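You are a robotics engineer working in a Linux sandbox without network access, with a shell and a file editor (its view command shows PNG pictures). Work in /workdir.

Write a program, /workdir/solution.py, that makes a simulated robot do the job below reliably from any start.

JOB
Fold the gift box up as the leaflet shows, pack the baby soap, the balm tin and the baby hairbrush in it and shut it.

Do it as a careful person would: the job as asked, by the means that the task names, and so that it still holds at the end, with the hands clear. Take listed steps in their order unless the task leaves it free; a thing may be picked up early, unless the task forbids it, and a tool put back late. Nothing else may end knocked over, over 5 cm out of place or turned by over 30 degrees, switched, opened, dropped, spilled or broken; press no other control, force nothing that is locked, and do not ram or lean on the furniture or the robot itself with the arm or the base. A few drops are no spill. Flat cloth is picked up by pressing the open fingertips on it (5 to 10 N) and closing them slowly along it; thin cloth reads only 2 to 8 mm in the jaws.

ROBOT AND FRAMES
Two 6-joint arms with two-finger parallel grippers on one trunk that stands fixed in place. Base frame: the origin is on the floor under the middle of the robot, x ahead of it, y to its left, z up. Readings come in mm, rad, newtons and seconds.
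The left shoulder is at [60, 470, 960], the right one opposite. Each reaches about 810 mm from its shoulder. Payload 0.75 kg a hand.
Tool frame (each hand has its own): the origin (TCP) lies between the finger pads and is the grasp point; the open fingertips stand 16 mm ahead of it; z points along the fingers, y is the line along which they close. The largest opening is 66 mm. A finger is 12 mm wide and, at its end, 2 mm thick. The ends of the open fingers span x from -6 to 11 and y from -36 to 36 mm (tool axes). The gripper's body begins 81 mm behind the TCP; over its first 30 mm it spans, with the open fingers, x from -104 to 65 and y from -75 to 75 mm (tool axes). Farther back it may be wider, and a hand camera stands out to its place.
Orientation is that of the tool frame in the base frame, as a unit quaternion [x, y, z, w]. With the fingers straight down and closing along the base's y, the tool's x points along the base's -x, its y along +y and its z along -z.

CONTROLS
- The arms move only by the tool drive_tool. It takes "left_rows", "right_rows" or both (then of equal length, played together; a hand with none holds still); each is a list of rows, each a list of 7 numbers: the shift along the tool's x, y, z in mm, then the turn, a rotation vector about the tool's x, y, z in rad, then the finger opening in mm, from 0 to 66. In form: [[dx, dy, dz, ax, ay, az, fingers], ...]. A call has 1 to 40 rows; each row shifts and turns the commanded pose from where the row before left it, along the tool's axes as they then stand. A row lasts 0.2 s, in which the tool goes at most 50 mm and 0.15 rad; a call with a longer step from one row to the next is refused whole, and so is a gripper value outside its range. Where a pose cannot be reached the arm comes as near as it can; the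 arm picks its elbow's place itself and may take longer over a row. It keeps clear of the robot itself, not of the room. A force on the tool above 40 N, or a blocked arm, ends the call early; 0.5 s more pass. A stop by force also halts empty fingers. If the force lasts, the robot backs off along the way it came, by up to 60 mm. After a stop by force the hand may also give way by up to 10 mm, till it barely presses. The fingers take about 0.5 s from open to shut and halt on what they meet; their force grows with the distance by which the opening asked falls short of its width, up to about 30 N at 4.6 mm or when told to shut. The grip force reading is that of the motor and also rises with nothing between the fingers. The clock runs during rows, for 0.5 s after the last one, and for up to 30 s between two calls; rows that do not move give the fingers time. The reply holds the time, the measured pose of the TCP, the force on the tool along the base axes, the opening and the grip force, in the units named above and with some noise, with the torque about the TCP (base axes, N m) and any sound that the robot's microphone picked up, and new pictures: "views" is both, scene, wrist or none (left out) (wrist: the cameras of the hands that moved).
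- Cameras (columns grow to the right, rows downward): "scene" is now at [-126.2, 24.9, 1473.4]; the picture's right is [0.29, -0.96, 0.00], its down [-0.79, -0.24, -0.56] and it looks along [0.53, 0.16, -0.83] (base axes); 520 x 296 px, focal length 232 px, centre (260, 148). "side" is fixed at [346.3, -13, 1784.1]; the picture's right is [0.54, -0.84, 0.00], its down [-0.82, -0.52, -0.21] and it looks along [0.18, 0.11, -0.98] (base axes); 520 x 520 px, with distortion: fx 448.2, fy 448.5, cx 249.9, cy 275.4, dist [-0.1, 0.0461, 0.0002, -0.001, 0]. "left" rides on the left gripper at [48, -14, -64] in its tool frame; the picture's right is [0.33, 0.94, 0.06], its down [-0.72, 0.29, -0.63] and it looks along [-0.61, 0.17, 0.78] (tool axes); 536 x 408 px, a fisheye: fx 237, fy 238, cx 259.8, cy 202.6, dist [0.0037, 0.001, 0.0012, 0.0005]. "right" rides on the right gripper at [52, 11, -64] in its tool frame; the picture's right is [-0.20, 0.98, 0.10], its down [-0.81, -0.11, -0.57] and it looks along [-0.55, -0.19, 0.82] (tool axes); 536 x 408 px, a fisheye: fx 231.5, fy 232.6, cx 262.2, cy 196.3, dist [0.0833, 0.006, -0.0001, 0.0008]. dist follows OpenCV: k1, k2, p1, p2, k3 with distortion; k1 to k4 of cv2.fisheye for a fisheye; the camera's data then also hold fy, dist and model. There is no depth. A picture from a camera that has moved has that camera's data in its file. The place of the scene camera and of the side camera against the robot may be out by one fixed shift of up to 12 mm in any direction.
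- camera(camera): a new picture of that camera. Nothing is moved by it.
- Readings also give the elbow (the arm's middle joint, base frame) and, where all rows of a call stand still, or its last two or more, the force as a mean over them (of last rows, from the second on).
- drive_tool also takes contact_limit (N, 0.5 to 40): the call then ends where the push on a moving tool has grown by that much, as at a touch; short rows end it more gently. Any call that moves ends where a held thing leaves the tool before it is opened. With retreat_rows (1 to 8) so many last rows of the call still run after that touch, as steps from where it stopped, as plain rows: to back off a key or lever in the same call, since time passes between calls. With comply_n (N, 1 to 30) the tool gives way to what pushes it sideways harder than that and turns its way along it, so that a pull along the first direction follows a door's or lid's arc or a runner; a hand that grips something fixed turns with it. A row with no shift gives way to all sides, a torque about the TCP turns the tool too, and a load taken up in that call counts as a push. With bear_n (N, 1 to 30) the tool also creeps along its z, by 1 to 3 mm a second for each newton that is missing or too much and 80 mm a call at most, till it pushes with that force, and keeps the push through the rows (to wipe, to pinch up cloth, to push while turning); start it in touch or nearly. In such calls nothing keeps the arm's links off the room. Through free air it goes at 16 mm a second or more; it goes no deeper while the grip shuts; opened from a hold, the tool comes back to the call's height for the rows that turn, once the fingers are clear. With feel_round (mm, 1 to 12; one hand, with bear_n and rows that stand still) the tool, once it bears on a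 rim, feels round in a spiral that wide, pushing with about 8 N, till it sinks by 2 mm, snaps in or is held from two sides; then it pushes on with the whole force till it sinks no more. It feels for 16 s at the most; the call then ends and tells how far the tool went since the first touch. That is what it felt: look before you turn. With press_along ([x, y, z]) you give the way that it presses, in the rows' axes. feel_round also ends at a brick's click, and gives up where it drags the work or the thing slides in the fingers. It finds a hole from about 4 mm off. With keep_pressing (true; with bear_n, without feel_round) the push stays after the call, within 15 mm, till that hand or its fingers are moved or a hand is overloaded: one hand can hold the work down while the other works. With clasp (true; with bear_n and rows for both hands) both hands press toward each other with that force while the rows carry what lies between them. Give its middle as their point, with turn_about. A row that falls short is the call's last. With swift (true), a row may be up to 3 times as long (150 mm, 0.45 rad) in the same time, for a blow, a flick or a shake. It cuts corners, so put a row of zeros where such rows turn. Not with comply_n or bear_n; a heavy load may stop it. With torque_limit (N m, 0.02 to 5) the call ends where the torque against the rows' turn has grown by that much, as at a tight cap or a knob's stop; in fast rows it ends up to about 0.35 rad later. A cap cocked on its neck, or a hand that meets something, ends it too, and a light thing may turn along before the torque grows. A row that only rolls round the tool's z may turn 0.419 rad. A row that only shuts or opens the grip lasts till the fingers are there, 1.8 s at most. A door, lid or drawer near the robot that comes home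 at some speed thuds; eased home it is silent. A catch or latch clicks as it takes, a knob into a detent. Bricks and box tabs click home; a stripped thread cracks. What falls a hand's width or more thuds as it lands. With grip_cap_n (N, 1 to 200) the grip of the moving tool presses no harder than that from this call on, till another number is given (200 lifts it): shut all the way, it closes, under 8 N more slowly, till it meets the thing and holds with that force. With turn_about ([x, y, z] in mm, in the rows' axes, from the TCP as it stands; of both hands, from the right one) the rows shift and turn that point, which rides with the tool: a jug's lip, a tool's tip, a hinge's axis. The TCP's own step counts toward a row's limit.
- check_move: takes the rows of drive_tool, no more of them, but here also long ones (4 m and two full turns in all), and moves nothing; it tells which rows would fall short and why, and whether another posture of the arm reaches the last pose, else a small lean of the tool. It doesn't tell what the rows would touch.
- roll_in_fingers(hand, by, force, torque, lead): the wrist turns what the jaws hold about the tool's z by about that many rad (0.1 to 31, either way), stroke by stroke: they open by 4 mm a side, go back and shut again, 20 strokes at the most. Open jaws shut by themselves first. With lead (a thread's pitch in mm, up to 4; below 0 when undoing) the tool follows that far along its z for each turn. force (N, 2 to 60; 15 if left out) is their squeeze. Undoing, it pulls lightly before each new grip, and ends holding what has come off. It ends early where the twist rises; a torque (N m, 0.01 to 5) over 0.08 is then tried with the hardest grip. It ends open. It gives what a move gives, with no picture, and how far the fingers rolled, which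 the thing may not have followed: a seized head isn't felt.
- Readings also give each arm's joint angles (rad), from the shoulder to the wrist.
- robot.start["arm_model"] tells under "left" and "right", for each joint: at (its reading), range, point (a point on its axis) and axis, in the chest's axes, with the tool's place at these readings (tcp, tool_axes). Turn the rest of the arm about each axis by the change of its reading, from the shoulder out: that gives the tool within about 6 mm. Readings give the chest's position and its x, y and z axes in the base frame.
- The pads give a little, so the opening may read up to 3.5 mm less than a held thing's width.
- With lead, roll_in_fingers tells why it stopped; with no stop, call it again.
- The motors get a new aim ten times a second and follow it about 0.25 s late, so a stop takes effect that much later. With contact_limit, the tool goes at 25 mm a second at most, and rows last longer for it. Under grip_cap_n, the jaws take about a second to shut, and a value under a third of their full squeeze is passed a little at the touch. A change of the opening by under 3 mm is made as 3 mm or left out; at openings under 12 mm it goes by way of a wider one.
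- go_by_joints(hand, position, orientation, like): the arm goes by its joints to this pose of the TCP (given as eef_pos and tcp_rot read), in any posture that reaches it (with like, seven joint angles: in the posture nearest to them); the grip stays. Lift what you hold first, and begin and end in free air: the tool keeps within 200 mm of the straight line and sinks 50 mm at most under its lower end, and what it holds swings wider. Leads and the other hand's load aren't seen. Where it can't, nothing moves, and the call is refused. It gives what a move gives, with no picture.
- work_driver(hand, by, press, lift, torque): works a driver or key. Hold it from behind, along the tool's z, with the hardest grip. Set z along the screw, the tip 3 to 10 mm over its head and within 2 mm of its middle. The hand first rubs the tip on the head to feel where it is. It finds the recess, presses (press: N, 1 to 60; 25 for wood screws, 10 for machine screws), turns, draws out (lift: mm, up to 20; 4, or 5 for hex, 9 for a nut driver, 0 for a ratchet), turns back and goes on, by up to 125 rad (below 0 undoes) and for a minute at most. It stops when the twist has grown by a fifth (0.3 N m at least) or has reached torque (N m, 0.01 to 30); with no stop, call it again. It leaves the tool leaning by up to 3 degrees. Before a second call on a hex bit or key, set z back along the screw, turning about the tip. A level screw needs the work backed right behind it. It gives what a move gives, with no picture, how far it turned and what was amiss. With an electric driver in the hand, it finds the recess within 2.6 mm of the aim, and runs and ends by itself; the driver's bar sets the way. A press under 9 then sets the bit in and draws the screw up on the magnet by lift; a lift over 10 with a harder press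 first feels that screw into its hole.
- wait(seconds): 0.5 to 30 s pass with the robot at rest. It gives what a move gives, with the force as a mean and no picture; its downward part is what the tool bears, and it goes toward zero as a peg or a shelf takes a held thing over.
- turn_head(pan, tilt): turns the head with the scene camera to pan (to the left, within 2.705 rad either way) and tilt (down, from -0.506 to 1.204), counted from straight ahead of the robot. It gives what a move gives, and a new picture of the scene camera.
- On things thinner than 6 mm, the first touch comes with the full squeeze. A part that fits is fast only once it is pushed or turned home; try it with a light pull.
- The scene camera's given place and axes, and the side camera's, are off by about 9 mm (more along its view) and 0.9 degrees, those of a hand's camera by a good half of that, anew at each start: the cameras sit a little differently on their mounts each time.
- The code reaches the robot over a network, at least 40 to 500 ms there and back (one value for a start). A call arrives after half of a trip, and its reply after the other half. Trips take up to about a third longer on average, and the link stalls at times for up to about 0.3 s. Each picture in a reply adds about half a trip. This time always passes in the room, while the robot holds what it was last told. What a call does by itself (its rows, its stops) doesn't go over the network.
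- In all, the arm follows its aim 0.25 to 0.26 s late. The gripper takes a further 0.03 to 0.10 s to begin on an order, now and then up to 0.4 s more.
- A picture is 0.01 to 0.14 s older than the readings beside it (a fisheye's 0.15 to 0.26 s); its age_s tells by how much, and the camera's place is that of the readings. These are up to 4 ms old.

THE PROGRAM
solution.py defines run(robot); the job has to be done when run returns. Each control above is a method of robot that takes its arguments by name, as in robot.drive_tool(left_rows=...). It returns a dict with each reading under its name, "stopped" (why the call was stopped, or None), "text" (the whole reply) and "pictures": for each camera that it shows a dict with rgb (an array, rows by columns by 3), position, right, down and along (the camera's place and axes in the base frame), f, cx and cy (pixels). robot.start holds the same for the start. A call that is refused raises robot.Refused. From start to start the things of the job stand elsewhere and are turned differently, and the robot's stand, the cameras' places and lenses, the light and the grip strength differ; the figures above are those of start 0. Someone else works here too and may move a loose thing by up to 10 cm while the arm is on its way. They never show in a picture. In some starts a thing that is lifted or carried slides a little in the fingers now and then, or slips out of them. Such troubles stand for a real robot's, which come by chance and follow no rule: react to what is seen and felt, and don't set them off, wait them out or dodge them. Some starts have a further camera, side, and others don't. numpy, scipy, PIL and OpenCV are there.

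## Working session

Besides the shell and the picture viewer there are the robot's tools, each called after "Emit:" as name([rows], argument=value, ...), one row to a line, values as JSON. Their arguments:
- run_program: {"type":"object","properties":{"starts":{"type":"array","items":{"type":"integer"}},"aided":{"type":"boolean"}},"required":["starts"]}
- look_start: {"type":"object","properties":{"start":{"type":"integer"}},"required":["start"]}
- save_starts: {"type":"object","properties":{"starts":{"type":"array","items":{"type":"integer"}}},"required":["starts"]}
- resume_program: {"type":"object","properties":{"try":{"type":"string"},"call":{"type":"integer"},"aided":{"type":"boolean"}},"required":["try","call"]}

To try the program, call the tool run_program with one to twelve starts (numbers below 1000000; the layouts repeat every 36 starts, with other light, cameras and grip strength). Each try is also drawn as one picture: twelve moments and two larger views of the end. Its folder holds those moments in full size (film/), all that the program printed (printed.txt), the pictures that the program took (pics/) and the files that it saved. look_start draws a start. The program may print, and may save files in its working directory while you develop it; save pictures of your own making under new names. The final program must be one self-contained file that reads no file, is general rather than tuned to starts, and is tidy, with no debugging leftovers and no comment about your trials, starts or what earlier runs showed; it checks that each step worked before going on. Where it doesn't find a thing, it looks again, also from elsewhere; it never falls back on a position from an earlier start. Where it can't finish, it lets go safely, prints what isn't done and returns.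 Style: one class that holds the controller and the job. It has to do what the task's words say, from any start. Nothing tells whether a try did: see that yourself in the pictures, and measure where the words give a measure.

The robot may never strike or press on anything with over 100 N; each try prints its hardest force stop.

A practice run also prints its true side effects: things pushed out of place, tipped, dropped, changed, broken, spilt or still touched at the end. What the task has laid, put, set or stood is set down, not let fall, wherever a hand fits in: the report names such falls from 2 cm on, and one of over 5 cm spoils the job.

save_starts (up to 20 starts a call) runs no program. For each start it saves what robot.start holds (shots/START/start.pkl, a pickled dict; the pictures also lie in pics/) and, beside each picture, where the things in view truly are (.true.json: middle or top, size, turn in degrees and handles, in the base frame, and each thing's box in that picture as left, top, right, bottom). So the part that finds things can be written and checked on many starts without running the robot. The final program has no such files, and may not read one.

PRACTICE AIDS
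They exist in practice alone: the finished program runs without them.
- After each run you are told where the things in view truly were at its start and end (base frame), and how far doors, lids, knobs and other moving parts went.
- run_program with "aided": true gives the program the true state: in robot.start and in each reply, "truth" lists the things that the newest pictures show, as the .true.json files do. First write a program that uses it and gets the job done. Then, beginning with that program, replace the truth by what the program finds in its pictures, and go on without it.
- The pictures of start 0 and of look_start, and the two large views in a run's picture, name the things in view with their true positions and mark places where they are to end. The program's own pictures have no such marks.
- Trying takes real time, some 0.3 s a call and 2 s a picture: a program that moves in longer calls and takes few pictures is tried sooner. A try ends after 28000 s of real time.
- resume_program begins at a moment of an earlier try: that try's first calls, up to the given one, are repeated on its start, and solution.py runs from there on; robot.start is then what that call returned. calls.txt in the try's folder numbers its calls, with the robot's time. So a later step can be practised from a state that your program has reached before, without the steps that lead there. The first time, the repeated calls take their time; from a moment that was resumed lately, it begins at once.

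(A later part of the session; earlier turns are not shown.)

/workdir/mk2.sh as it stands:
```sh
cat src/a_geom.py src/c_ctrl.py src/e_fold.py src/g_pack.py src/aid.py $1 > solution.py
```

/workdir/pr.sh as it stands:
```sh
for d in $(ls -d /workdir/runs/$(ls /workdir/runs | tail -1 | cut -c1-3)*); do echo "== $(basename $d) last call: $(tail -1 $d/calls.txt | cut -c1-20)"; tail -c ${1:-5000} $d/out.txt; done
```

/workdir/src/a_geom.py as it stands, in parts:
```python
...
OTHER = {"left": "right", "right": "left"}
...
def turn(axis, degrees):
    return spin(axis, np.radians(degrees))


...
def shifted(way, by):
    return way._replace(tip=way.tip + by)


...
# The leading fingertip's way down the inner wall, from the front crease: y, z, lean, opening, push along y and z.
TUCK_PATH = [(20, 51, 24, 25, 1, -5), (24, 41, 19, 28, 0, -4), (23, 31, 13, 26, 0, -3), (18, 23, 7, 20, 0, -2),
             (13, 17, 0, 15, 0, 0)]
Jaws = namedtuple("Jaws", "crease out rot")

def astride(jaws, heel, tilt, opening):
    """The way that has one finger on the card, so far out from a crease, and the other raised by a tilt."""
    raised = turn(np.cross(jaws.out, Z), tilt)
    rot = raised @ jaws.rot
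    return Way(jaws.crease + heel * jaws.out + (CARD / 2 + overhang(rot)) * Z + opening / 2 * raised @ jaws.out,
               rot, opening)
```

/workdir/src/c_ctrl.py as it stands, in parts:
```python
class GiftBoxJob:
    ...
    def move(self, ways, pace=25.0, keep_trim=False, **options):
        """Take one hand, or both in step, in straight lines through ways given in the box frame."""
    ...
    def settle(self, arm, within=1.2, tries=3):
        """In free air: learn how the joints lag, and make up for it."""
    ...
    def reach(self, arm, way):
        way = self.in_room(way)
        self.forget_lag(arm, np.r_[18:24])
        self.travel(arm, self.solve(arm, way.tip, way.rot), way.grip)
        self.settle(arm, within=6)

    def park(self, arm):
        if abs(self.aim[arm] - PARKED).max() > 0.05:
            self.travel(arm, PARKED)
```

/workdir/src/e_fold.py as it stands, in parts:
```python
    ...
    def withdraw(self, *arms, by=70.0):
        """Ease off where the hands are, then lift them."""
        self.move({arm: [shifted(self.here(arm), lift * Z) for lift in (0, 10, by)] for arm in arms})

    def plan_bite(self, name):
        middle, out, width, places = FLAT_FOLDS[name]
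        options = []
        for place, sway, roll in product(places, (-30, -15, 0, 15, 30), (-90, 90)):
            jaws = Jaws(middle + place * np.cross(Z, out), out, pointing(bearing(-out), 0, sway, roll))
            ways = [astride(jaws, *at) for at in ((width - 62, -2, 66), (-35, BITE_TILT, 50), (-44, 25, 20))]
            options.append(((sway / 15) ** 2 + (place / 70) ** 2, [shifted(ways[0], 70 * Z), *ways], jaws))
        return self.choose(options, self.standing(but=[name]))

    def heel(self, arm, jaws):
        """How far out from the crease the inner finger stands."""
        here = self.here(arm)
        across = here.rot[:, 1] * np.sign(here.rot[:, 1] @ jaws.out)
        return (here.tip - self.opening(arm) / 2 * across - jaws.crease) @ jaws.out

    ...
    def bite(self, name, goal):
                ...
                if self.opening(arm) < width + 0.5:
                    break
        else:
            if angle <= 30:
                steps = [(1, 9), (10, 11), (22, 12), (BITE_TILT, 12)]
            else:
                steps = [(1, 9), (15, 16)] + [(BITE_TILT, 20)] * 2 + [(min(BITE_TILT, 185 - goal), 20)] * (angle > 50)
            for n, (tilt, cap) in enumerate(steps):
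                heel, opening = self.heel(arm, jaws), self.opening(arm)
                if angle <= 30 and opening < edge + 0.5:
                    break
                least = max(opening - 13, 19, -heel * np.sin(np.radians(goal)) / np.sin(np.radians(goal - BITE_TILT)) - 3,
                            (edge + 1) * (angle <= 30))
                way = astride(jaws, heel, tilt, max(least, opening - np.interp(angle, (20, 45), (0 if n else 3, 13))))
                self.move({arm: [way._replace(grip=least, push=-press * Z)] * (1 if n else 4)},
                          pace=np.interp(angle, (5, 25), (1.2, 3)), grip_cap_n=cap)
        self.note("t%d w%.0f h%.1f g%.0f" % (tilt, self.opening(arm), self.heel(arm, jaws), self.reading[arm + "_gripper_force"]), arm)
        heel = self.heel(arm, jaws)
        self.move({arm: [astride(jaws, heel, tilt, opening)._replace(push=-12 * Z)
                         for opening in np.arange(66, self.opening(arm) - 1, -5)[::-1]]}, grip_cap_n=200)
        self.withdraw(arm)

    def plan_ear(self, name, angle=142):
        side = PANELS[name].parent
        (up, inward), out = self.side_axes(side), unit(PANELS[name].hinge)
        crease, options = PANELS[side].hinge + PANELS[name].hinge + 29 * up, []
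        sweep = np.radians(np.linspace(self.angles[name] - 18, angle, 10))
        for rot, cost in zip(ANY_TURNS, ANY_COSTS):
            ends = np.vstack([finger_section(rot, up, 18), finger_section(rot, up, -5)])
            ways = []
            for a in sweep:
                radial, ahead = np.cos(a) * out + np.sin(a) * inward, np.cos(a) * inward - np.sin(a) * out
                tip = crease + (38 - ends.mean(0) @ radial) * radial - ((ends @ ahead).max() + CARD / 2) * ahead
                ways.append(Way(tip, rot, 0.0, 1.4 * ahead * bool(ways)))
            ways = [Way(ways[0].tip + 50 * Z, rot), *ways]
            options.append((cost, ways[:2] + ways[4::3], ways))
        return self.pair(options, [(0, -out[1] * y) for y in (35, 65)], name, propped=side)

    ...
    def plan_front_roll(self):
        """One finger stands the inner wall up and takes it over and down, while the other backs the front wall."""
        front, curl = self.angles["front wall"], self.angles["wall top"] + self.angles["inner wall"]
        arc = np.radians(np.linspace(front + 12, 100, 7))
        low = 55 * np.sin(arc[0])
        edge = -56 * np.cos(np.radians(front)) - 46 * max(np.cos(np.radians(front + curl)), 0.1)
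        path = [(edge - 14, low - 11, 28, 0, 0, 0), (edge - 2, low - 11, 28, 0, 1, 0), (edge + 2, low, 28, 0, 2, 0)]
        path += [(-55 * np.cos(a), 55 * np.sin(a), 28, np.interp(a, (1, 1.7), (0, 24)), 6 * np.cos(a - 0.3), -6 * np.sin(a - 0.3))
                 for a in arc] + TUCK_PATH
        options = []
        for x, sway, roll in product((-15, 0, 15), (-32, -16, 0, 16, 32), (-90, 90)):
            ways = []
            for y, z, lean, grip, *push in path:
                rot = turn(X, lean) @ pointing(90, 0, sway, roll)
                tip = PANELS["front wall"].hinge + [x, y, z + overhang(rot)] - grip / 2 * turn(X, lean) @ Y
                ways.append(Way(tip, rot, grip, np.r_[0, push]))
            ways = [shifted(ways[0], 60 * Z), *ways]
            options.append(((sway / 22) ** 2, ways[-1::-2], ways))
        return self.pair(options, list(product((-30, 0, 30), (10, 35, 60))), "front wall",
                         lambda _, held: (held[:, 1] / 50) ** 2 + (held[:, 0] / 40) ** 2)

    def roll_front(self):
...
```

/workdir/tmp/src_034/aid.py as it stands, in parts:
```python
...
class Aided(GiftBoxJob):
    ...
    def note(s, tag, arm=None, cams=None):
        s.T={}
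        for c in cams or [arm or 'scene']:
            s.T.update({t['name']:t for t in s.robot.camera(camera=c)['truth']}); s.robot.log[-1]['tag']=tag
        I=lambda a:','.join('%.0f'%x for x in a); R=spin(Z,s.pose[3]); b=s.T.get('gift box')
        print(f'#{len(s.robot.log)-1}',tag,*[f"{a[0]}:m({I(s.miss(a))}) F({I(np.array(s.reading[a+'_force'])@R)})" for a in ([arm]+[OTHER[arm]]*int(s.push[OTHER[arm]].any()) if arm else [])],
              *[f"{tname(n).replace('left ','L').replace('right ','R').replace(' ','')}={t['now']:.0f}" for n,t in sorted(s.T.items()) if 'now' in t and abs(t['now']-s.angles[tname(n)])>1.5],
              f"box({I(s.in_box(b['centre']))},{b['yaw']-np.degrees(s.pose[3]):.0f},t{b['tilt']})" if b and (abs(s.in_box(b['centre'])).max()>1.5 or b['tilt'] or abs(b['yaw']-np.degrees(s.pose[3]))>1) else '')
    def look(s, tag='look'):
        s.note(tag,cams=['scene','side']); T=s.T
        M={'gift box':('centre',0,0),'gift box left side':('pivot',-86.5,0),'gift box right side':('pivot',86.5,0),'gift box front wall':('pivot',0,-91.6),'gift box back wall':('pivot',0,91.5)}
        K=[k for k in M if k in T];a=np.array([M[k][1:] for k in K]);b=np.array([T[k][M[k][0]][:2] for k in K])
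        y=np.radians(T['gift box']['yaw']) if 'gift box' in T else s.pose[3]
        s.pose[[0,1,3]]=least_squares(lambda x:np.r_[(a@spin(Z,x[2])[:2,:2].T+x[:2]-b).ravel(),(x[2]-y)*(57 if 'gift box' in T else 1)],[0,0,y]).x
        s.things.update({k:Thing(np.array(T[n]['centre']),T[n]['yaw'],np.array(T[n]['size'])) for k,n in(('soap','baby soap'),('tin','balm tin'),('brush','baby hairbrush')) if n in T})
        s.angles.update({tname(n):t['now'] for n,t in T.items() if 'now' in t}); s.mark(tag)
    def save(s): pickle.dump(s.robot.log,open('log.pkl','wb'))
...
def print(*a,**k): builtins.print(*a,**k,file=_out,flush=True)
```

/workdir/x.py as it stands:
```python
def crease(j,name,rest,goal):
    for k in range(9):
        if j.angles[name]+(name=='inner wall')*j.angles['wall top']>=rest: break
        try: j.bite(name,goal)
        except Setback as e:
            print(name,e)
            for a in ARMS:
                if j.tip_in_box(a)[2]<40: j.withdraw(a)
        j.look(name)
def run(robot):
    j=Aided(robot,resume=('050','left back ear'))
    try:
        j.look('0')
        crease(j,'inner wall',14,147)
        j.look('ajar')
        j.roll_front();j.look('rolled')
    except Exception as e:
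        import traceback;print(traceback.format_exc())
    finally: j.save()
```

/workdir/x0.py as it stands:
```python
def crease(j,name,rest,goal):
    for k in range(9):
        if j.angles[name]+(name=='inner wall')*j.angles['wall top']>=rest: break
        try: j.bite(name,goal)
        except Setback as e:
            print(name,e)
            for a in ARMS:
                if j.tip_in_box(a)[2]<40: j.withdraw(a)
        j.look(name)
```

Emit:
resume_program(try="050_start32", call=315, aided=true)

```text
start 32: the program ran to its end; ended at 745 s after 43 calls; force stops 1, the hardest at 47 N; side effects: gift box is still touched; gift box inner is still touched; picture: runs/055_start32/film.png
truly, at the start (base frame, mm): gift box middle [457.0, 95.0, 740.0], turned 14.0 degrees; baby soap middle [346.0, -157.0, 750.0], turned 79.0 degrees; gift box inside top [457.0, 97.0, 741.0], turned 14.0 degrees; balm tin middle [319.0, -75.0, 748.0], turned 162.0 degrees; baby hairbrush middle [639.0, -236.0, 748.0], turned 158.0 degrees; gift box left side middle [349.0, 68.0, 740.0], turned to 0.0 degrees (shut 90.0, open 0.0); gift box left back ear middle [322.0, 181.0, 740.0], turned to 0.0 degrees (shut 90.0, open 0.0); gift box left front ear middle [378.0, -46.0, 740.0], turned to -0.0 degrees (shut 90.0, open 0.0); gift box inner wall middle [498.0, -72.0, 740.0], turned to 0.0 degrees (shut 90.0, open 0.0); gift box back wall middle [429.0, 208.0, 740.0], turned to -0.0 degrees (shut 90.0, open 0.0); gift box front wall middle [485.0, -18.0, 740.0], turned to -0.0 degrees (shut 90.0, open 0.0); gift box wall top middle [492.0, -45.0, 740.0], turned to -0.0 degrees (shut 90.0, open 0.0); gift box right side middle [565.0, 122.0, 740.0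], turned to 0.0 degrees (shut 90.0, open 0.0); gift box left lid wing middle [304.0, 294.0, 740.0], turned to 0.0 degrees (shut 90.0, open 0.0); gift box lid middle [402.0, 315.0, 740.0], turned to 0.0 degrees (shut 90.0, open 0.0); gift box right back ear middle [537.0, 234.0, 740.0], turned to 0.0 degrees (shut 90.0, open 0.0)
truly, at the end (base frame, mm): gift box middle [407.0, 48.0, 740.0], turned 9.0 degrees; baby soap middle [379.0, -303.0, 750.0], turned 14.0 degrees; gift box inside top [406.0, 49.0, 741.0], turned 9.0 degrees; balm tin middle [487.0, -310.0, 748.0], turned 103.0 degrees; baby hairbrush middle [639.0, -236.0, 748.0], turned 158.0 degrees; gift box inner wall middle [434.0, -118.0, 755.0], turned to 28.8 degrees (shut 90.0, open 0.0); gift box wall top middle [430.0, -95.0, 742.0], turned to 2.5 degrees (shut 90.0, open 0.0); gift box back wall middle [388.0, 162.0, 740.0], turned to 0.0 degrees (shut 90.0, open 0.0); gift box right back ear middle [459.0, 147.0, 771.0], turned to 86.2 degrees (shut 90.0, open 0.0); gift box front wall middle [425.0, -67.0, 740.0], turned to 2.1 degrees (shut 90.0, open 0.0); gift box left back ear middle [326.0, 129.0, 770.0], turned to 79.8 degrees (shut 90.0, open 0.0); gift box right side middle [500.0, 63.0, 763.0], turned to 72.1 degrees (shut 90.0, open 0.0); gift box left side middle [315.0, 33.0, 763.0], turned to 74.5 degrees (shut 90.0, open 0.0); gift box right front ear middle [488.0, -36.0, 772.0], turned to 75.6 degrees (shut 90.0, open 0.0); gift box left front ear middle [357.0, -55.0, 771.0], turned to 79.2 degrees (shut 90.0, open 0.0); gift box lid middle [370.0, 272.0, 740.0], turned to -0.0 degrees (shut 90.0, open 0.0)
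truly, parts that move: gift box left side turns from 90 (shut) to 0 (open) degrees: 0 at the start, 0 to 74.5 on the way, 74.5 at the end; gift box left back ear turns from 90 (shut) to 0 (open) degrees: 0 at the start, 0 to 80 on the way, 79.8 at the end; gift box left front ear turns from 90 (shut) to 0 (open) degrees: -0 at the start, -0 to 79.3 on the way, 79.2 at the end; gift box inner wall turns from 90 (shut) to 0 (open) degrees: 0 at the start, 0 to 35 on the way, 28.8 at the end; gift box back wall turns from 90 (shut) to 0 (open) degrees: -0 at the start, -0 to -0 on the way, 0 at the end; gift box front wall turns from 90 (shut) to 0 (open) degrees: -0 at the start, -0.1 to 2.1 on the way, 2.1 at the end; gift box wall top turns from 90 (shut) to 0 (open) degrees: -0 at the start, -0 to 14.4 on the way, 2.5 at the end; gift box right side turns from 90 (shut) to 0 (open) degrees: 0 at the start, 0 to 72.1 on the way, 72.1 at the end
```

```bash
cd /workdir && sh pr.sh
```

```text
== 055_start32 last call: 358 744.8 s drive_to
#2 0 
#17 t35 w55 h-12.4 g11 r:m(-0,-0,-2) F(-3,-7,29) innerwall=35 walltop=11 box(-0,-2,0,0,t0)
inner wall stopped in row 1 (right hand): the force on the tool passed its limit at 47 N (the readings are from after the stop); the commanded pose is now the measured one
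#21 inner wall innerwall=13 box(1,-2,0,0,t0)
#23 ajar 
6.409696979471569 right [ 0.    0.47 -0.88] [ 0.   35.    3.12] [-0.07 -0.35 -0.93]
#36 roll r:m(-1,1,2) F(-2,-1,2) l:m(-1,0,0) F(-0,-1,16) 
#39 roll r:m(-0,-2,-1) F(-2,-2,-2) l:m(-1,0,0) F(1,-0,15) frontwall=2 innerwall=15 
#42 roll r:m(23,-31,2) F(-4,-24,8) l:m(6,10,1) F(-3,10,20) innerwall=23 box(9,12,0,4,t0)
Traceback (most recent call last):
  File "solution.py", line 832, in run
    j.roll_front();j.look('rolled')
    ~~~~~~~~~~~~^^
  File "solution.py", line 663, in roll_front
    self.track(arm, [way])
    ~~~~~~~~~~^^^^^^^^^^^^
  File "solution.py", line 383, in track
    self.move({arm: [way]}, pace, keep_trim=True)
    ~~~~~~~~~^^^^^^^^^^^^^^^^^^^^^^^^^^^^^^^^^^^^
  File "solution.py", line 364, in move
    self.drive(steps, **options)
    ~~~~~~~~~~^^^^^^^^^^^^^^^^^^
  File "solution.py", line 789, in drive
    super().drive(steps, **o)
    ~~~~~~~~~~~~~^^^^^^^^^^^^
  File "solution.py", line 326, in drive
    raise Setback(self.reading["stopped"])
<run_path>.Setback: stopped in row 3 (right hand): the arm was blocked (hand on something outside); the commanded pose is now the measured one
```

```bash
cd /workdir && export OMP_NUM_THREADS=1 && python3 - <<'E'
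p='src/e_fold.py';s=open(p).read()
a=s.index('        arc = np.radians(np.linspace(front + 12');b=s.index('        path += [(-55')
s=s[:a]+'''        root, slope = 56 * turn(X, -front) @ -Y, min(front + curl, 85)
        below = min(46 * np.sin(np.radians(slope)) - 1.5, 30)
        path = [(root[1] - 46 * np.cos(a) - 2, root[2] + 46 * np.sin(a) - below, 28, 0, 5, 1)
                for a in np.radians(np.linspace(slope, max(slope, 60), 4))]
        path.insert(0, (path[0][0] - 12, path[0][1], 28, 0, 0, 0))
        arc = np.radians(np.linspace(front + 12, 100, 7))
'''+s[b:]
s=s.replace('''        heel = self.heel(arm, jaws)
        self.move({arm: [astride(jaws, heel, tilt, opening)._replace(push=-12 * Z)
                         for opening in np.arange(66, self.opening(arm) - 1, -5)[::-1]]}, grip_cap_n=200)
''','''        heel, opening = self.heel(arm, jaws), self.opening(arm)
        ways = [astride(jaws, heel, tilt, wider)._replace(push=-10 * Z) for wider in np.r_[opening:66:5, 66]]
        self.move({arm: [ways[0]._replace(grip=self.grip[arm]), *ways]})
''')
open(p,'w').write(s)
E
sed -i "s/'inner wall',14/'inner wall',10/" x.py; sh mk2.sh x.py
```

```text
(no output)
```

Emit:
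resume_program(try="050_start32", call=315, aided=true)

```text
start 32: the program ran to its end; ended at 773 s after 70 calls; force stops 1, the hardest at 46 N; side effects: gift box is still touched; gift box inner is still touched; picture: runs/056_start32/film.png
truly, at the start (base frame, mm): gift box middle [457.0, 95.0, 740.0], turned 14.0 degrees; baby soap middle [346.0, -157.0, 750.0], turned 79.0 degrees; gift box inside top [457.0, 97.0, 741.0], turned 14.0 degrees; balm tin middle [319.0, -75.0, 748.0], turned 162.0 degrees; baby hairbrush middle [639.0, -236.0, 748.0], turned 158.0 degrees; gift box left side middle [349.0, 68.0, 740.0], turned to 0.0 degrees (shut 90.0, open 0.0); gift box left back ear middle [322.0, 181.0, 740.0], turned to 0.0 degrees (shut 90.0, open 0.0); gift box left front ear middle [378.0, -46.0, 740.0], turned to -0.0 degrees (shut 90.0, open 0.0); gift box inner wall middle [498.0, -72.0, 740.0], turned to 0.0 degrees (shut 90.0, open 0.0); gift box back wall middle [429.0, 208.0, 740.0], turned to -0.0 degrees (shut 90.0, open 0.0); gift box front wall middle [485.0, -18.0, 740.0], turned to -0.0 degrees (shut 90.0, open 0.0); gift box wall top middle [492.0, -45.0, 740.0], turned to -0.0 degrees (shut 90.0, open 0.0); gift box right side middle [565.0, 122.0, 740.0], turned to 0.0 degrees (shut 90.0, open 0.0); gift box left lid wing middle [304.0, 294.0, 740.0], turned to 0.0 degrees (shut 90.0, open 0.0); gift box lid middle [402.0, 315.0, 740.0], turned to 0.0 degrees (shut 90.0, open 0.0); gift box right back ear middle [537.0, 234.0, 740.0], turned to 0.0 degrees (shut 90.0, open 0.0)
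truly, at the end (base frame, mm): gift box middle [404.0, 43.0, 740.0], turned 7.0 degrees; baby soap middle [379.0, -303.0, 750.0], turned 14.0 degrees; gift box inside top [403.0, 45.0, 741.0], turned 7.0 degrees; balm tin middle [487.0, -310.0, 748.0], turned 103.0 degrees; baby hairbrush middle [639.0, -236.0, 748.0], turned 158.0 degrees; gift box wall top middle [414.0, -40.0, 791.0], turned to 25.6 degrees (shut 90.0, open 0.0); gift box inner wall middle [411.0, -14.0, 796.0], turned to 53.3 degrees (shut 90.0, open 0.0); gift box front wall middle [414.0, -45.0, 764.0], turned to 96.4 degrees (shut 90.0, open 0.0); gift box back wall middle [389.0, 159.0, 740.0], turned to 0.1 degrees (shut 90.0, open 0.0); gift box left front ear middle [345.0, -37.0, 770.0], turned to 121.3 degrees (shut 90.0, open 0.0); gift box right back ear middle [458.0, 141.0, 770.0], turned to 86.2 degrees (shut 90.0, open 0.0); gift box right front ear middle [481.0, -20.0, 770.0], turned to 122.6 degrees (shut 90.0, open 0.0); gift box left back ear middle [326.0, 128.0, 770.0], turned to 79.8 degrees (shut 90.0, open 0.0); gift box right side middle [496.0, 55.0, 763.0], turned to 75.3 degrees (shut 90.0, open 0.0); gift box left side middle [312.0, 32.0, 764.0], turned to 75.8 degrees (shut 90.0, open 0.0); gift box lid middle [376.0, 269.0, 740.0], turned to -0.1 degrees (shut 90.0, open 0.0)
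truly, parts that move: gift box left side turns from 90 (shut) to 0 (open) degrees: 0 at the start, 0 to 75.8 on the way, 75.8 at the end; gift box left back ear turns from 90 (shut) to 0 (open) degrees: 0 at the start, 0 to 80 on the way, 79.8 at the end; gift box left front ear turns from 90 (shut) to 0 (open) degrees: -0 at the start, -0 to 121.3 on the way, 121.3 at the end; gift box inner wall turns from 90 (shut) to 0 (open) degrees: 0 at the start, 0 to 73.9 on the way, 53.3 at the end; gift box back wall turns from 90 (shut) to 0 (open) degrees: -0 at the start, -0 to 0.1 on the way, 0.1 at the end; gift box front wall turns from 90 (shut) to 0 (open) degrees: -0 at the start, -0.1 to 96.8 on the way, 96.4 at the end; gift box wall top turns from 90 (shut) to 0 (open) degrees: -0 at the start, -0.6 to 26.2 on the way, 25.6 at the end; gift box right side turns from 90 (shut) to 0 (open) degrees: 0 at the start, 0 to 76 on the way, 75.3 at the end
```

```bash
cd /workdir && sh pr.sh
```

```text
== 056_start32 last call: 385 772.9 s drive_to
#2 0 
#17 t35 w54 h-12.5 g10 r:m(-2,-0,-2) F(-3,-8,27) innerwall=33 walltop=11 
#21 inner wall innerwall=13 box(1,3,0,0,t0)
#23 ajar 
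6.431510603773171 right [ 0.    0.47 -0.88] [ 0.   35.    3.12] [-0.07 -0.35 -0.93]
#33 roll r:m(-2,1,-2) F(-4,-7,1) l:m(-2,2,-0) F(-1,3,17) innerwall=11 
#36 roll r:m(0,1,0) F(-2,-5,-1) l:m(-1,2,1) F(-2,5,16) innerwall=22 walltop=5 
#39 roll r:m(2,-1,1) F(-3,-7,-0) l:m(-0,3,1) F(-1,3,16) innerwall=29 walltop=9 box(2,1,0,1,t0)
#42 roll r:m(2,0,4) F(-2,-7,1) l:m(-0,3,1) F(-0,2,16) frontwall=2 innerwall=42 walltop=13 box(2,1,0,1,t0)
#45 roll r:m(-1,-3,-2) F(-6,-11,5) l:m(-0,3,1) F(-1,4,15) innerwall=74 walltop=12 box(2,2,0,1,t0)
#48 roll r:m(1,-4,-5) F(-2,-10,-1) l:m(0,3,1) F(-2,5,18) frontwall=10 innerwall=73 walltop=11 box(3,2,0,1,t0)
#51 roll r:m(2,-1,1) F(-3,-10,2) l:m(1,4,1) F(-0,4,18) frontwall=31 innerwall=74 walltop=11 box(3,3,0,1,t0)
#54 roll r:m(2,-0,1) F(0,-6,3) l:m(1,4,1) F(0,3,18) frontwall=45 innerwall=73 walltop=11 box(3,3,0,1,t0)
#57 roll r:m(1,0,1) F(-2,-7,9) l:m(1,4,1) F(0,3,16) frontwall=59 innerwall=74 Rfrontear=78 walltop=11 box(3,3,0,1,t0)
#60 roll r:m(1,2,2) F(-1,-5,10) l:m(1,4,1) F(-0,3,15) frontwall=75 innerwall=73 Lfrontear=85 Rfrontear=84 walltop=10 box(3,3,0,1,t0)
#63 roll r:m(0,2,3) F(-1,-2,11) l:m(1,4,1) F(-0,1,15) frontwall=89 innerwall=68 Lfrontear=96 Rfrontear=101 walltop=9 box(3,3,0,1,t0)
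#66 roll r:m(0,-0,4) F(-7,-10,18) l:m(1,4,1) F(-0,3,12) frontwall=96 innerwall=62 Lfrontear=116 Rfrontear=112 Rside=75 walltop=15 box(3,3,0,1,t0)
#69 roll r:m(3,-1,14) F(-15,-16,29) l:m(2,5,-0) F(-1,5,14) frontwall=97 innerwall=52 Lfrontear=120 Rfrontear=126 Rside=76 walltop=26 box(5,3,0,2,t0)
Traceback (most recent call last):
  File "solution.py", line 834, in run
    j.roll_front();j.look('rolled')
    ~~~~~~~~~~~~^^
  File "solution.py", line 665, in roll_front
    self.track(arm, [way])
    ~~~~~~~~~~^^^^^^^^^^^^
  File "solution.py", line 383, in track
    self.move({arm: [way]}, pace, keep_trim=True)
    ~~~~~~~~~^^^^^^^^^^^^^^^^^^^^^^^^^^^^^^^^^^^^
  File "solution.py", line 364, in move
    self.drive(steps, **options)
    ~~~~~~~~~~^^^^^^^^^^^^^^^^^^
  File "solution.py", line 791, in drive
    super().drive(steps, **o)
    ~~~~~~~~~~~~~^^^^^^^^^^^^
  File "solution.py", line 326, in drive
    raise Setback(self.reading["stopped"])
<run_path>.Setback: stopped in row 2 (right hand): the force on the tool passed its limit at 46 N (the readings are from after the stop); the commanded pose is now the measured one
```

```bash
cd /workdir && export OMP_NUM_THREADS=1 && python3 - <<'E'
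p='src/e_fold.py';s=open(p).read()
s=s.replace("np.linspace(front + 12, 100, 7)","np.linspace(front + 22, 105, 6)").replace("(-55 * np.cos(a), 55 * np.sin(a), 28, np.interp(a, (1, 1.7), (0, 24)), 6 * np.cos(a - 0.3), -6 * np.sin(a - 0.3))","(-61 * np.cos(a), 61 * np.sin(a), 28, np.interp(a, (1.2, 1.8), (0, 30)), 6 * np.cos(a - 0.4), -6 * np.sin(a - 0.4))")
open(p,'w').write(s)
p='src/a_geom.py';s=open(p).read()
a=s.index("TUCK_PATH =");b=s.index('Jaws = namedtuple')
s=s[:a]+'''TUCK_PATH = [(25, 52, 24, 32, 1, -5), (29, 42, 19, 34, 0, -4), (27, 31, 13, 30, 0, -3), (20, 22, 7, 22, 0, -2),
             (14, 17, 0, 16, 0, 0)]
'''+s[b:]
open(p,'w').write(s)
E
sh mk2.sh x.py
```

```text
(no output)
```

Emit:
resume_program(try="050_start32", call=315, aided=true)

```text
start 32: the program ran to its end; ended at 770 s after 67 calls; force stops 1, the hardest at 46 N; side effects: gift box is still touched; gift box inner is still touched; picture: runs/057_start32/film.png
truly, at the start (base frame, mm): gift box middle [457.0, 95.0, 740.0], turned 14.0 degrees; baby soap middle [346.0, -157.0, 750.0], turned 79.0 degrees; gift box inside top [457.0, 97.0, 741.0], turned 14.0 degrees; balm tin middle [319.0, -75.0, 748.0], turned 162.0 degrees; baby hairbrush middle [639.0, -236.0, 748.0], turned 158.0 degrees; gift box left side middle [349.0, 68.0, 740.0], turned to 0.0 degrees (shut 90.0, open 0.0); gift box left back ear middle [322.0, 181.0, 740.0], turned to 0.0 degrees (shut 90.0, open 0.0); gift box left front ear middle [378.0, -46.0, 740.0], turned to -0.0 degrees (shut 90.0, open 0.0); gift box inner wall middle [498.0, -72.0, 740.0], turned to 0.0 degrees (shut 90.0, open 0.0); gift box back wall middle [429.0, 208.0, 740.0], turned to -0.0 degrees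 (shut 90.0, open 0.0); gift box front wall middle [485.0, -18.0, 740.0], turned to -0.0 degrees (shut 90.0, open 0.0); gift box wall top middle [492.0, -45.0, 740.0], turned to -0.0 degrees (shut 90.0, open 0.0); gift box right side middle [565.0, 122.0, 740.0], turned to 0.0 degrees (shut 90.0, open 0.0); gift box left lid wing middle [304.0, 294.0, 740.0], turned to 0.0 degrees (shut 90.0, open 0.0); gift box lid middle [402.0, 315.0, 740.0], turned to 0.0 degrees (shut 90.0, open 0.0); gift box right back ear middle [537.0, 234.0, 740.0], turned to 0.0 degrees (shut 90.0, open 0.0)
truly, at the end (base frame, mm): gift box middle [400.0, 39.0, 740.0], turned 6.0 degrees; baby soap middle [379.0, -303.0, 750.0], turned 14.0 degrees; gift box inside top [400.0, 40.0, 741.0], turned 6.0 degrees; balm tin middle [487.0, -310.0, 748.0], turned 103.0 degrees; baby hairbrush middle [639.0, -236.0, 748.0], turned 158.0 degrees; gift box inner wall middle [406.0, -22.0, 797.0], turned to 68.4 degrees (shut 90.0, open 0.0); gift box wall top middle [408.0, -47.0, 792.0], turned to 10.7 degrees (shut 90.0, open 0.0); gift box front wall middle [409.0, -50.0, 764.0], turned to 95.8 degrees (shut 90.0, open 0.0); gift box back wall middle [389.0, 154.0, 740.0], turned to 0.0 degrees (shut 90.0, open 0.0); gift box right back ear middle [456.0, 134.0, 770.0], turned to 86.3 degrees (shut 90.0, open 0.0); gift box left front ear middle [339.0, -41.0, 769.0], turned to 121.6 degrees (shut 90.0, open 0.0); gift box right front ear middle [475.0, -27.0, 769.0], turned to 122.7 degrees (shut 90.0, open 0.0); gift box left back ear middle [325.0, 125.0, 770.0], turned to 79.9 degrees (shut 90.0, open 0.0); gift box right side middle [492.0, 47.0, 764.0], turned to 77.0 degrees (shut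 90.0, open 0.0); gift box left side middle [308.0, 30.0, 764.0], turned to 76.4 degrees (shut 90.0, open 0.0); gift box lid middle [378.0, 265.0, 740.0], turned to -0.0 degrees (shut 90.0, open 0.0)
truly, parts that move: gift box left side turns from 90 (shut) to 0 (open) degrees: 0 at the start, 0 to 76.9 on the way, 76.4 at the end; gift box left back ear turns from 90 (shut) to 0 (open) degrees: 0 at the start, 0 to 80 on the way, 79.9 at the end; gift box left front ear turns from 90 (shut) to 0 (open) degrees: -0 at the start, -0 to 121.9 on the way, 121.6 at the end; gift box inner wall turns from 90 (shut) to 0 (open) degrees: 0 at the start, 0 to 83.7 on the way, 68.4 at the end; gift box back wall turns from 90 (shut) to 0 (open) degrees: -0 at the start, -0 to -0 on the way, 0 at the end; gift box front wall turns from 90 (shut) to 0 (open) degrees: -0 at the start, -0.1 to 95.8 on the way, 95.8 at the end; gift box wall top turns from 90 (shut) to 0 (open) degrees: -0 at the start, -0.3 to 13.3 on the way, 10.7 at the end; gift box right side turns from 90 (shut) to 0 (open) degrees: 0 at the start, 0 to 77 on the way, 77 at the end
```

```bash
cd /workdir && sh pr.sh
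```

```text
== 057_start32 last call: 382 770.1 s drive_to
#2 0 
#17 t35 w54 h-10.3 g10 r:m(-1,-1,-2) F(-3,-8,28) innerwall=32 walltop=11 
#21 inner wall innerwall=12 box(1,2,0,0,t0)
#23 ajar 
6.665443530130895 right [ 0.    0.47 -0.88] [ 0.   35.    3.12] [-0.07 -0.35 -0.93]
#33 roll r:m(-2,2,-1) F(-5,-7,2) l:m(-1,2,0) F(-1,2,16) 
#36 roll r:m(1,2,-0) F(-3,-7,-1) l:m(0,3,0) F(-1,4,18) innerwall=22 walltop=6 
#39 roll r:m(2,-1,1) F(-4,-6,0) l:m(-0,3,-0) F(-1,3,18) frontwall=2 innerwall=27 walltop=9 box(2,1,0,1,t0)
#42 roll r:m(2,-0,3) F(-2,-7,0) l:m(-0,3,-0) F(-0,3,18) frontwall=3 innerwall=39 walltop=13 box(2,1,0,1,t0)
#45 roll r:m(2,0,0) F(-3,-6,4) l:m(0,3,-0) F(-1,2,17) innerwall=78 walltop=11 box(2,1,0,1,t0)
#48 roll r:m(1,-2,-4) F(2,-6,-2) l:m(0,3,-0) F(-2,4,18) frontwall=12 innerwall=80 walltop=11 box(2,1,0,1,t0)
#51 roll r:m(1,-2,-2) F(1,-4,-1) l:m(0,3,-0) F(-1,3,17) frontwall=29 innerwall=80 walltop=11 box(2,1,0,1,t0)
#54 roll r:m(-0,-3,-4) F(-0,-4,2) l:m(0,3,-0) F(-1,2,17) frontwall=42 innerwall=84 walltop=11 box(2,1,0,1,t0)
#57 roll r:m(-1,-1,-1) F(-2,-5,5) l:m(0,3,-0) F(0,2,17) frontwall=62 innerwall=80 Rfrontear=79 walltop=10 box(2,1,0,1,t0)
#60 roll r:m(-2,6,11) F(-7,-7,17) l:m(0,3,-0) F(-0,1,14) frontwall=77 innerwall=78 Lfrontear=87 Rfrontear=93 walltop=10 box(2,1,0,1,t0)
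#63 roll r:m(-2,15,17) F(-5,-2,21) l:m(0,3,-0) F(1,0,14) frontwall=93 innerwall=74 Lfrontear=108 Lside=77 Rfrontear=114 Rside=75 walltop=10 box(2,1,0,1,t0)
#66 roll r:m(-2,16,25) F(-11,-4,33) l:m(1,3,-0) F(1,1,12) frontwall=96 innerwall=72 Lfrontear=120 Lside=77 Rfrontear=119 Rside=77 walltop=12 box(2,1,0,1,t0)
Traceback (most recent call last):
  File "solution.py", line 834, in run
    j.roll_front();j.look('rolled')
    ~~~~~~~~~~~~^^
  File "solution.py", line 665, in roll_front
    self.track(arm, [way])
    ~~~~~~~~~~^^^^^^^^^^^^
  File "solution.py", line 383, in track
    self.move({arm: [way]}, pace, keep_trim=True)
    ~~~~~~~~~^^^^^^^^^^^^^^^^^^^^^^^^^^^^^^^^^^^^
  File "solution.py", line 364, in move
    self.drive(steps, **options)
    ~~~~~~~~~~^^^^^^^^^^^^^^^^^^
  File "solution.py", line 791, in drive
    super().drive(steps, **o)
    ~~~~~~~~~~~~~^^^^^^^^^^^^
  File "solution.py", line 326, in drive
    raise Setback(self.reading["stopped"])
<run_path>.Setback: stopped in row 2 (right hand): the force on the tool passed its limit at 46 N (the readings are from after the stop); the commanded pose is now the measured one
```

```bash
cd /workdir && export OMP_NUM_THREADS=1 && sed -i 's/np.interp(a, (1.2, 1.8), (0, 30))/44.0 * (a > 0.7)/' src/e_fold.py && sed -i 's/(25, 52, 24, 32, 1, -5), (29, 42, 19, 34, 0, -4)/(25, 52, 24, 38, 1, -5), (29, 42, 19, 35, 0, -4)/' src/a_geom.py
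sh mk2.sh x.py
```

```text
(no output)
```

Emit:
resume_program(try="050_start32", call=315, aided=true)

```text
start 32: the program ran to its end; ended at 769 s after 67 calls; force stops 1, the hardest at 45 N; side effects: gift box is still touched; gift box front is still touched; gift box inner is still touched; picture: runs/058_start32/film.png
truly, at the start (base frame, mm): gift box middle [457.0, 95.0, 740.0], turned 14.0 degrees; baby soap middle [346.0, -157.0, 750.0], turned 79.0 degrees; gift box inside top [457.0, 97.0, 741.0], turned 14.0 degrees; balm tin middle [319.0, -75.0, 748.0], turned 162.0 degrees; baby hairbrush middle [639.0, -236.0, 748.0], turned 158.0 degrees; gift box left side middle [349.0, 68.0, 740.0], turned to 0.0 degrees (shut 90.0, open 0.0); gift box left back ear middle [322.0, 181.0, 740.0], turned to 0.0 degrees (shut 90.0, open 0.0); gift box left front ear middle [378.0, -46.0, 740.0], turned to -0.0 degrees (shut 90.0, open 0.0); gift box inner wall middle [498.0, -72.0, 740.0], turned to 0.0 degrees (shut 90.0, open 0.0); gift box back wall middle [429.0, 208.0, 740.0], turned to -0.0 degrees (shut 90.0, open 0.0); gift box front wall middle [485.0, -18.0, 740.0], turned to -0.0 degrees (shut 90.0, open 0.0); gift box wall top middle [492.0, -45.0, 740.0], turned to -0.0 degrees (shut 90.0, open 0.0); gift box right side middle [565.0, 122.0, 740.0], turned to 0.0 degrees (shut 90.0, open 0.0); gift box left lid wing middle [304.0, 294.0, 740.0], turned to 0.0 degrees (shut 90.0, open 0.0); gift box lid middle [402.0, 315.0, 740.0], turned to 0.0 degrees (shut 90.0, open 0.0); gift box right back ear middle [537.0, 234.0, 740.0], turned to 0.0 degrees (shut 90.0, open 0.0)
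truly, at the end (base frame, mm): gift box middle [403.0, 43.0, 740.0], turned 7.0 degrees; baby soap middle [379.0, -303.0, 750.0], turned 14.0 degrees; gift box inside top [403.0, 44.0, 741.0], turned 7.0 degrees; balm tin middle [487.0, -310.0, 748.0], turned 103.0 degrees; baby hairbrush middle [639.0, -236.0, 748.0], turned 158.0 degrees; gift box wall top middle [413.0, -45.0, 792.0], turned to 12.1 degrees (shut 90.0, open 0.0); gift box inner wall middle [410.0, -20.0, 793.0], turned to 80.2 degrees (shut 90.0, open 0.0); gift box front wall middle [414.0, -47.0, 764.0], turned to 93.1 degrees (shut 90.0, open 0.0); gift box right front ear middle [475.0, -27.0, 768.0], turned to 111.7 degrees (shut 90.0, open 0.0); gift box back wall middle [389.0, 158.0, 740.0], turned to 0.1 degrees (shut 90.0, open 0.0); gift box left front ear middle [348.0, -40.0, 768.0], turned to 115.2 degrees (shut 90.0, open 0.0); gift box right back ear middle [455.0, 140.0, 768.0], turned to 86.3 degrees (shut 90.0, open 0.0); gift box left back ear middle [328.0, 127.0, 768.0], turned to 79.9 degrees (shut 90.0, open 0.0); gift box right side middle [493.0, 54.0, 764.0], turned to 80.6 degrees (shut 90.0, open 0.0); gift box left side middle [313.0, 32.0, 764.0], turned to 80.1 degrees (shut 90.0, open 0.0); gift box lid middle [376.0, 268.0, 740.0], turned to -0.1 degrees (shut 90.0, open 0.0)
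truly, parts that move: gift box left side turns from 90 (shut) to 0 (open) degrees: 0 at the start, 0 to 80.2 on the way, 80.1 at the end; gift box left back ear turns from 90 (shut) to 0 (open) degrees: 0 at the start, 0 to 80 on the way, 79.9 at the end; gift box left front ear turns from 90 (shut) to 0 (open) degrees: -0 at the start, -0 to 117.8 on the way, 115.2 at the end; gift box inner wall turns from 90 (shut) to 0 (open) degrees: 0 at the start, 0 to 84.5 on the way, 80.2 at the end; gift box back wall turns from 90 (shut) to 0 (open) degrees: -0 at the start, -0 to 0.1 on the way, 0.1 at the end; gift box front wall turns from 90 (shut) to 0 (open) degrees: -0 at the start, -0.1 to 94.6 on the way, 93.1 at the end; gift box wall top turns from 90 (shut) to 0 (open) degrees: -0 at the start, -0 to 16.6 on the way, 12.1 at the end; gift box right side turns from 90 (shut) to 0 (open) degrees: 0 at the start, 0 to 80.6 on the way, 80.6 at the end
```

```bash
cd /workdir && sh pr.sh | tail -n +13
```

```text
#48 roll r:m(-1,2,-0) F(4,-2,-0) l:m(-2,4,1) F(-3,4,18) frontwall=32 innerwall=81 walltop=10 box(2,2,0,1,t0)
#51 roll r:m(-2,-3,-4) F(-3,-6,3) l:m(-2,4,1) F(-3,3,16) frontwall=42 innerwall=84 walltop=10 box(2,2,0,1,t0)
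#54 roll r:m(-2,-1,-3) F(-3,-3,4) l:m(-2,4,1) F(-2,3,15) frontwall=62 innerwall=84 Rfrontear=79 walltop=10 box(2,2,0,1,t0)
#57 roll r:m(-3,0,-1) F(-4,-4,5) l:m(-2,4,1) F(-1,2,14) frontwall=80 innerwall=82 Lfrontear=96 Rfrontear=102 walltop=10 box(2,2,0,1,t0)
#60 roll r:m(-3,5,2) F(-5,-3,6) l:m(-2,4,1) F(-1,2,15) frontwall=93 innerwall=80 Lfrontear=115 Lside=78 Rfrontear=121 Rside=78 walltop=9 box(2,2,0,1,t0)
#63 roll r:m(-0,5,11) F(-10,-8,16) l:m(-2,4,0) F(-0,1,14) frontwall=95 innerwall=78 Lfrontear=117 Lside=79 Rfrontear=124 Rside=79 walltop=11 box(2,2,0,1,t0)
#66 roll r:m(2,7,21) F(-15,-12,28) l:m(0,5,-0) F(-1,3,16) frontwall=94 innerwall=74 Lfrontear=118 Lside=80 Rfrontear=124 Rside=80 walltop=17 box(3,3,0,2,t0)
Traceback (most recent call last):
  File "solution.py", line 834, in run
    j.roll_front();j.look('rolled')
    ~~~~~~~~~~~~^^
  File "solution.py", line 665, in roll_front
    self.track(arm, [way])
    ~~~~~~~~~~^^^^^^^^^^^^
  File "solution.py", line 383, in track
    self.move({arm: [way]}, pace, keep_trim=True)
    ~~~~~~~~~^^^^^^^^^^^^^^^^^^^^^^^^^^^^^^^^^^^^
  File "solution.py", line 364, in move
    self.drive(steps, **options)
    ~~~~~~~~~~^^^^^^^^^^^^^^^^^^
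  File "solution.py", line 791, in drive
    super().drive(steps, **o)
    ~~~~~~~~~~~~~^^^^^^^^^^^^
  File "solution.py", line 326, in drive
    raise Setback(self.reading["stopped"])
<run_path>.Setback: stopped in row 3 (right hand): the force on the tool passed its limit at 45 N (the readings are from after the stop); the commanded pose is now the measured one
```

```bash
cd /workdir && export OMP_NUM_THREADS=1
python3 - <<'E'
p='src/e_fold.py';s=open(p).read()
a=s.index('        arc = np.radians(np.linspace(front + 22');b=s.index('        options = []\n        for x, sway, roll in product((-15')
s=s[:a]+'''        for a in np.radians(np.linspace(front + 23, 100, 6)):
            radius = np.interp(a, (0.9, 1.4), (62, 65))
            path.append((-radius * np.cos(a), radius * np.sin(a), 28, 44.0 * (a > 0.7), 6 * np.cos(a - 0.4), -6 * np.sin(a - 0.4)))
        path += TUCK_PATH
'''+s[b:]
open(p,'w').write(s)
p='src/a_geom.py';s=open(p).read()
a=s.index("TUCK_PATH =");b=s.index('Jaws = namedtuple')
s=s[:a]+'''TUCK_PATH = [(17, 56, 26, 38, 0, -7), (19, 47, 22, 30, -2, -7), (19, 38, 17, 25, -2, -5), (16, 30, 9, 20, 0, -3),
             (12, 23, 0, 14, 0, -2)]
'''+s[b:]
open(p,'w').write(s)
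E
sh mk2.sh x.py
```

```text
(no output)
```

Emit:
resume_program(try="050_start32", call=315, aided=true)

```text
start 32: the program ran to its end; ended at 770 s after 68 calls; force stops 1, the hardest at 41 N; side effects: gift box is still touched; gift box roll is still touched; gift box inner is still touched; picture: runs/059_start32/film.png
truly, at the start (base frame, mm): gift box middle [457.0, 95.0, 740.0], turned 14.0 degrees; baby soap middle [346.0, -157.0, 750.0], turned 79.0 degrees; gift box inside top [457.0, 97.0, 741.0], turned 14.0 degrees; balm tin middle [319.0, -75.0, 748.0], turned 162.0 degrees; baby hairbrush middle [639.0, -236.0, 748.0], turned 158.0 degrees; gift box left side middle [349.0, 68.0, 740.0], turned to 0.0 degrees (shut 90.0, open 0.0); gift box left back ear middle [322.0, 181.0, 740.0], turned to 0.0 degrees (shut 90.0, open 0.0); gift box left front ear middle [378.0, -46.0, 740.0], turned to -0.0 degrees (shut 90.0, open 0.0); gift box inner wall middle [498.0, -72.0, 740.0], turned to 0.0 degrees (shut 90.0, open 0.0); gift box back wall middle [429.0, 208.0, 740.0], turned to -0.0 degrees (shut 90.0, open 0.0); gift box front wall middle [485.0, -18.0, 740.0], turned to -0.0 degrees (shut 90.0, open 0.0); gift box wall top middle [492.0, -45.0, 740.0], turned to -0.0 degrees (shut 90.0, open 0.0); gift box right side middle [565.0, 122.0, 740.0], turned to 0.0 degrees (shut 90.0, open 0.0); gift box left lid wing middle [304.0, 294.0, 740.0], turned to 0.0 degrees (shut 90.0, open 0.0); gift box lid middle [402.0, 315.0, 740.0], turned to 0.0 degrees (shut 90.0, open 0.0); gift box right back ear middle [537.0, 234.0, 740.0], turned to 0.0 degrees (shut 90.0, open 0.0)
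truly, at the end (base frame, mm): gift box middle [403.0, 46.0, 740.0], turned 7.0 degrees; baby soap middle [379.0, -303.0, 750.0], turned 14.0 degrees; gift box inside top [403.0, 47.0, 741.0], turned 7.0 degrees; balm tin middle [487.0, -310.0, 748.0], turned 103.0 degrees; baby hairbrush middle [639.0, -236.0, 748.0], turned 158.0 degrees; gift box wall top middle [414.0, -42.0, 792.0], turned to 11.9 degrees (shut 90.0, open 0.0); gift box inner wall middle [411.0, -17.0, 794.0], turned to 77.3 degrees (shut 90.0, open 0.0); gift box front wall middle [414.0, -44.0, 764.0], turned to 93.1 degrees (shut 90.0, open 0.0); gift box left front ear middle [350.0, -42.0, 769.0], turned to 106.7 degrees (shut 90.0, open 0.0); gift box back wall middle [388.0, 161.0, 740.0], turned to 0.0 degrees (shut 90.0, open 0.0); gift box right front ear middle [476.0, -26.0, 769.0], turned to 105.5 degrees (shut 90.0, open 0.0); gift box right back ear middle [455.0, 143.0, 769.0], turned to 86.1 degrees (shut 90.0, open 0.0); gift box left back ear middle [327.0, 130.0, 769.0], turned to 79.7 degrees (shut 90.0, open 0.0); gift box right side middle [493.0, 57.0, 764.0], turned to 78.8 degrees (shut 90.0, open 0.0); gift box left side middle [312.0, 34.0, 764.0], turned to 78.7 degrees (shut 90.0, open 0.0); gift box lid middle [375.0, 271.0, 740.0], turned to -0.1 degrees (shut 90.0, open 0.0)
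truly, parts that move: gift box left side turns from 90 (shut) to 0 (open) degrees: 0 at the start, 0 to 78.7 on the way, 78.7 at the end; gift box left back ear turns from 90 (shut) to 0 (open) degrees: 0 at the start, 0 to 80 on the way, 79.7 at the end; gift box left front ear turns from 90 (shut) to 0 (open) degrees: -0 at the start, -0 to 109.1 on the way, 106.7 at the end; gift box inner wall turns from 90 (shut) to 0 (open) degrees: 0 at the start, 0 to 77.3 on the way, 77.3 at the end; gift box back wall turns from 90 (shut) to 0 (open) degrees: -0 at the start, -0 to -0 on the way, 0 at the end; gift box front wall turns from 90 (shut) to 0 (open) degrees: -0 at the start, -0.1 to 93.9 on the way, 93.1 at the end; gift box wall top turns from 90 (shut) to 0 (open) degrees: -0 at the start, -0.1 to 14.2 on the way, 11.9 at the end; gift box right side turns from 90 (shut) to 0 (open) degrees: 0 at the start, 0 to 78.8 on the way, 78.8 at the end
```

```bash
cd /workdir && sh pr.sh | tail -n +11
```

```text
#43 roll r:m(2,1,-0) F(-1,-7,3) l:m(-1,4,0) F(-2,2,17) frontwall=2 innerwall=76 walltop=11 box(3,2,0,2,t0)
#46 roll r:m(0,-2,-2) F(2,-4,-3) l:m(-1,4,0) F(-1,3,18) frontwall=15 innerwall=72 walltop=10 box(3,2,0,2,t0)
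#49 roll r:m(-0,2,1) F(5,-1,-1) l:m(-1,4,0) F(-0,0,16) frontwall=34 innerwall=73 walltop=10 box(3,2,0,2,t0)
#52 roll r:m(-1,-4,-3) F(1,-4,-1) l:m(-1,4,0) F(-0,1,16) frontwall=44 innerwall=72 walltop=10 box(3,2,0,2,t0)
#55 roll r:m(-2,0,-4) F(-2,-5,3) l:m(-1,4,0) F(-1,1,16) frontwall=63 innerwall=73 Rfrontear=79 walltop=9 box(3,2,0,2,t0)
#58 roll r:m(-2,-2,-2) F(-3,-3,5) l:m(-1,3,0) F(0,1,14) frontwall=76 innerwall=72 Lfrontear=85 Rfrontear=85 walltop=9 box(3,2,0,2,t0)
#61 roll r:m(-2,4,4) F(-4,-2,8) l:m(-1,3,0) F(1,-0,14) frontwall=87 innerwall=72 Lfrontear=96 Rfrontear=101 walltop=9 box(3,2,0,2,t0)
#64 roll r:m(-2,8,9) F(-7,-2,16) l:m(-1,3,0) F(-0,-1,11) frontwall=94 innerwall=73 Lfrontear=106 Lside=77 Rfrontear=111 Rside=76 walltop=10 box(3,2,0,2,t0)
#67 roll r:m(-2,8,16) F(-13,-7,25) l:m(-0,4,0) F(-0,-1,11) frontwall=94 innerwall=73 Lfrontear=108 Lside=78 Rfrontear=113 Rside=78 walltop=14 box(3,2,0,2,t0)
Traceback (most recent call last):
  File "solution.py", line 835, in run
    j.roll_front();j.look('rolled')
    ~~~~~~~~~~~~^^
  File "solution.py", line 666, in roll_front
    self.track(arm, [way])
    ~~~~~~~~~~^^^^^^^^^^^^
  File "solution.py", line 383, in track
    self.move({arm: [way]}, pace, keep_trim=True)
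    ~~~~~~~~~^^^^^^^^^^^^^^^^^^^^^^^^^^^^^^^^^^^^
  File "solution.py", line 364, in move
    self.drive(steps, **options)
    ~~~~~~~~~~^^^^^^^^^^^^^^^^^^
  File "solution.py", line 792, in drive
    super().drive(steps, **o)
    ~~~~~~~~~~~~~^^^^^^^^^^^^
  File "solution.py", line 326, in drive
    raise Setback(self.reading["stopped"])
<run_path>.Setback: stopped in row 3 (right hand): the force on the tool passed its limit at 41 N (the readings are from after the stop); the commanded pose is now the measured one
```

```bash
cd /workdir && export OMP_NUM_THREADS=1
python3 - <<'E'
p='src/e_fold.py';s=open(p).read()
a=s.index('    def plan_ear')
s=s[:a]+'''    def nudge(self, name):
        """Stand a side wall upright again."""
        arm, (_, _, jaws) = self.plan_bite(name)
        level = astride(jaws, -30, 4, 60)
        self.park(OTHER[arm])
        self.reach(arm, shifted(level, 70 * Z))
        self.settle(arm, within=2)
        self.move({arm: [shifted(level, 5 * Z)]}, pace=15)
        self.move({arm: [level._replace(push=-12 * Z)]}, pace=3)
        self.move({arm: [astride(jaws, -30, tilt, opening)._replace(push=-12 * Z) for tilt, opening in
                         ((15, 55), (25, 48), (30, 42), (30, 36), (30, 32), (30, 32), (30, 32))]}, pace=3, grip_cap_n=9)
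        self.note("nudge w%.0f" % self.opening(arm), arm)
        self.move({arm: [astride(jaws, -30, 25, opening)._replace(push=-8 * Z) for opening in range(36, 67, 6)]})
        self.withdraw(arm)

'''+s[a:]
open(p,'w').write(s)
E
cat x0.py - > x.py <<'E'
def run(robot):
    j=Aided(robot,resume=('050','left back ear'))
    try:
        j.look('0')
        crease(j,'inner wall',10,147)
        for n in('left side','right side'): j.nudge(n);j.look(n)
        j.look('ajar')
        j.roll_front();j.look('rolled')
    except Exception as e:
        import traceback;print(traceback.format_exc()[-300:])
    finally: j.save()
E
sh mk2.sh x.py
```

```text
(no output)
```

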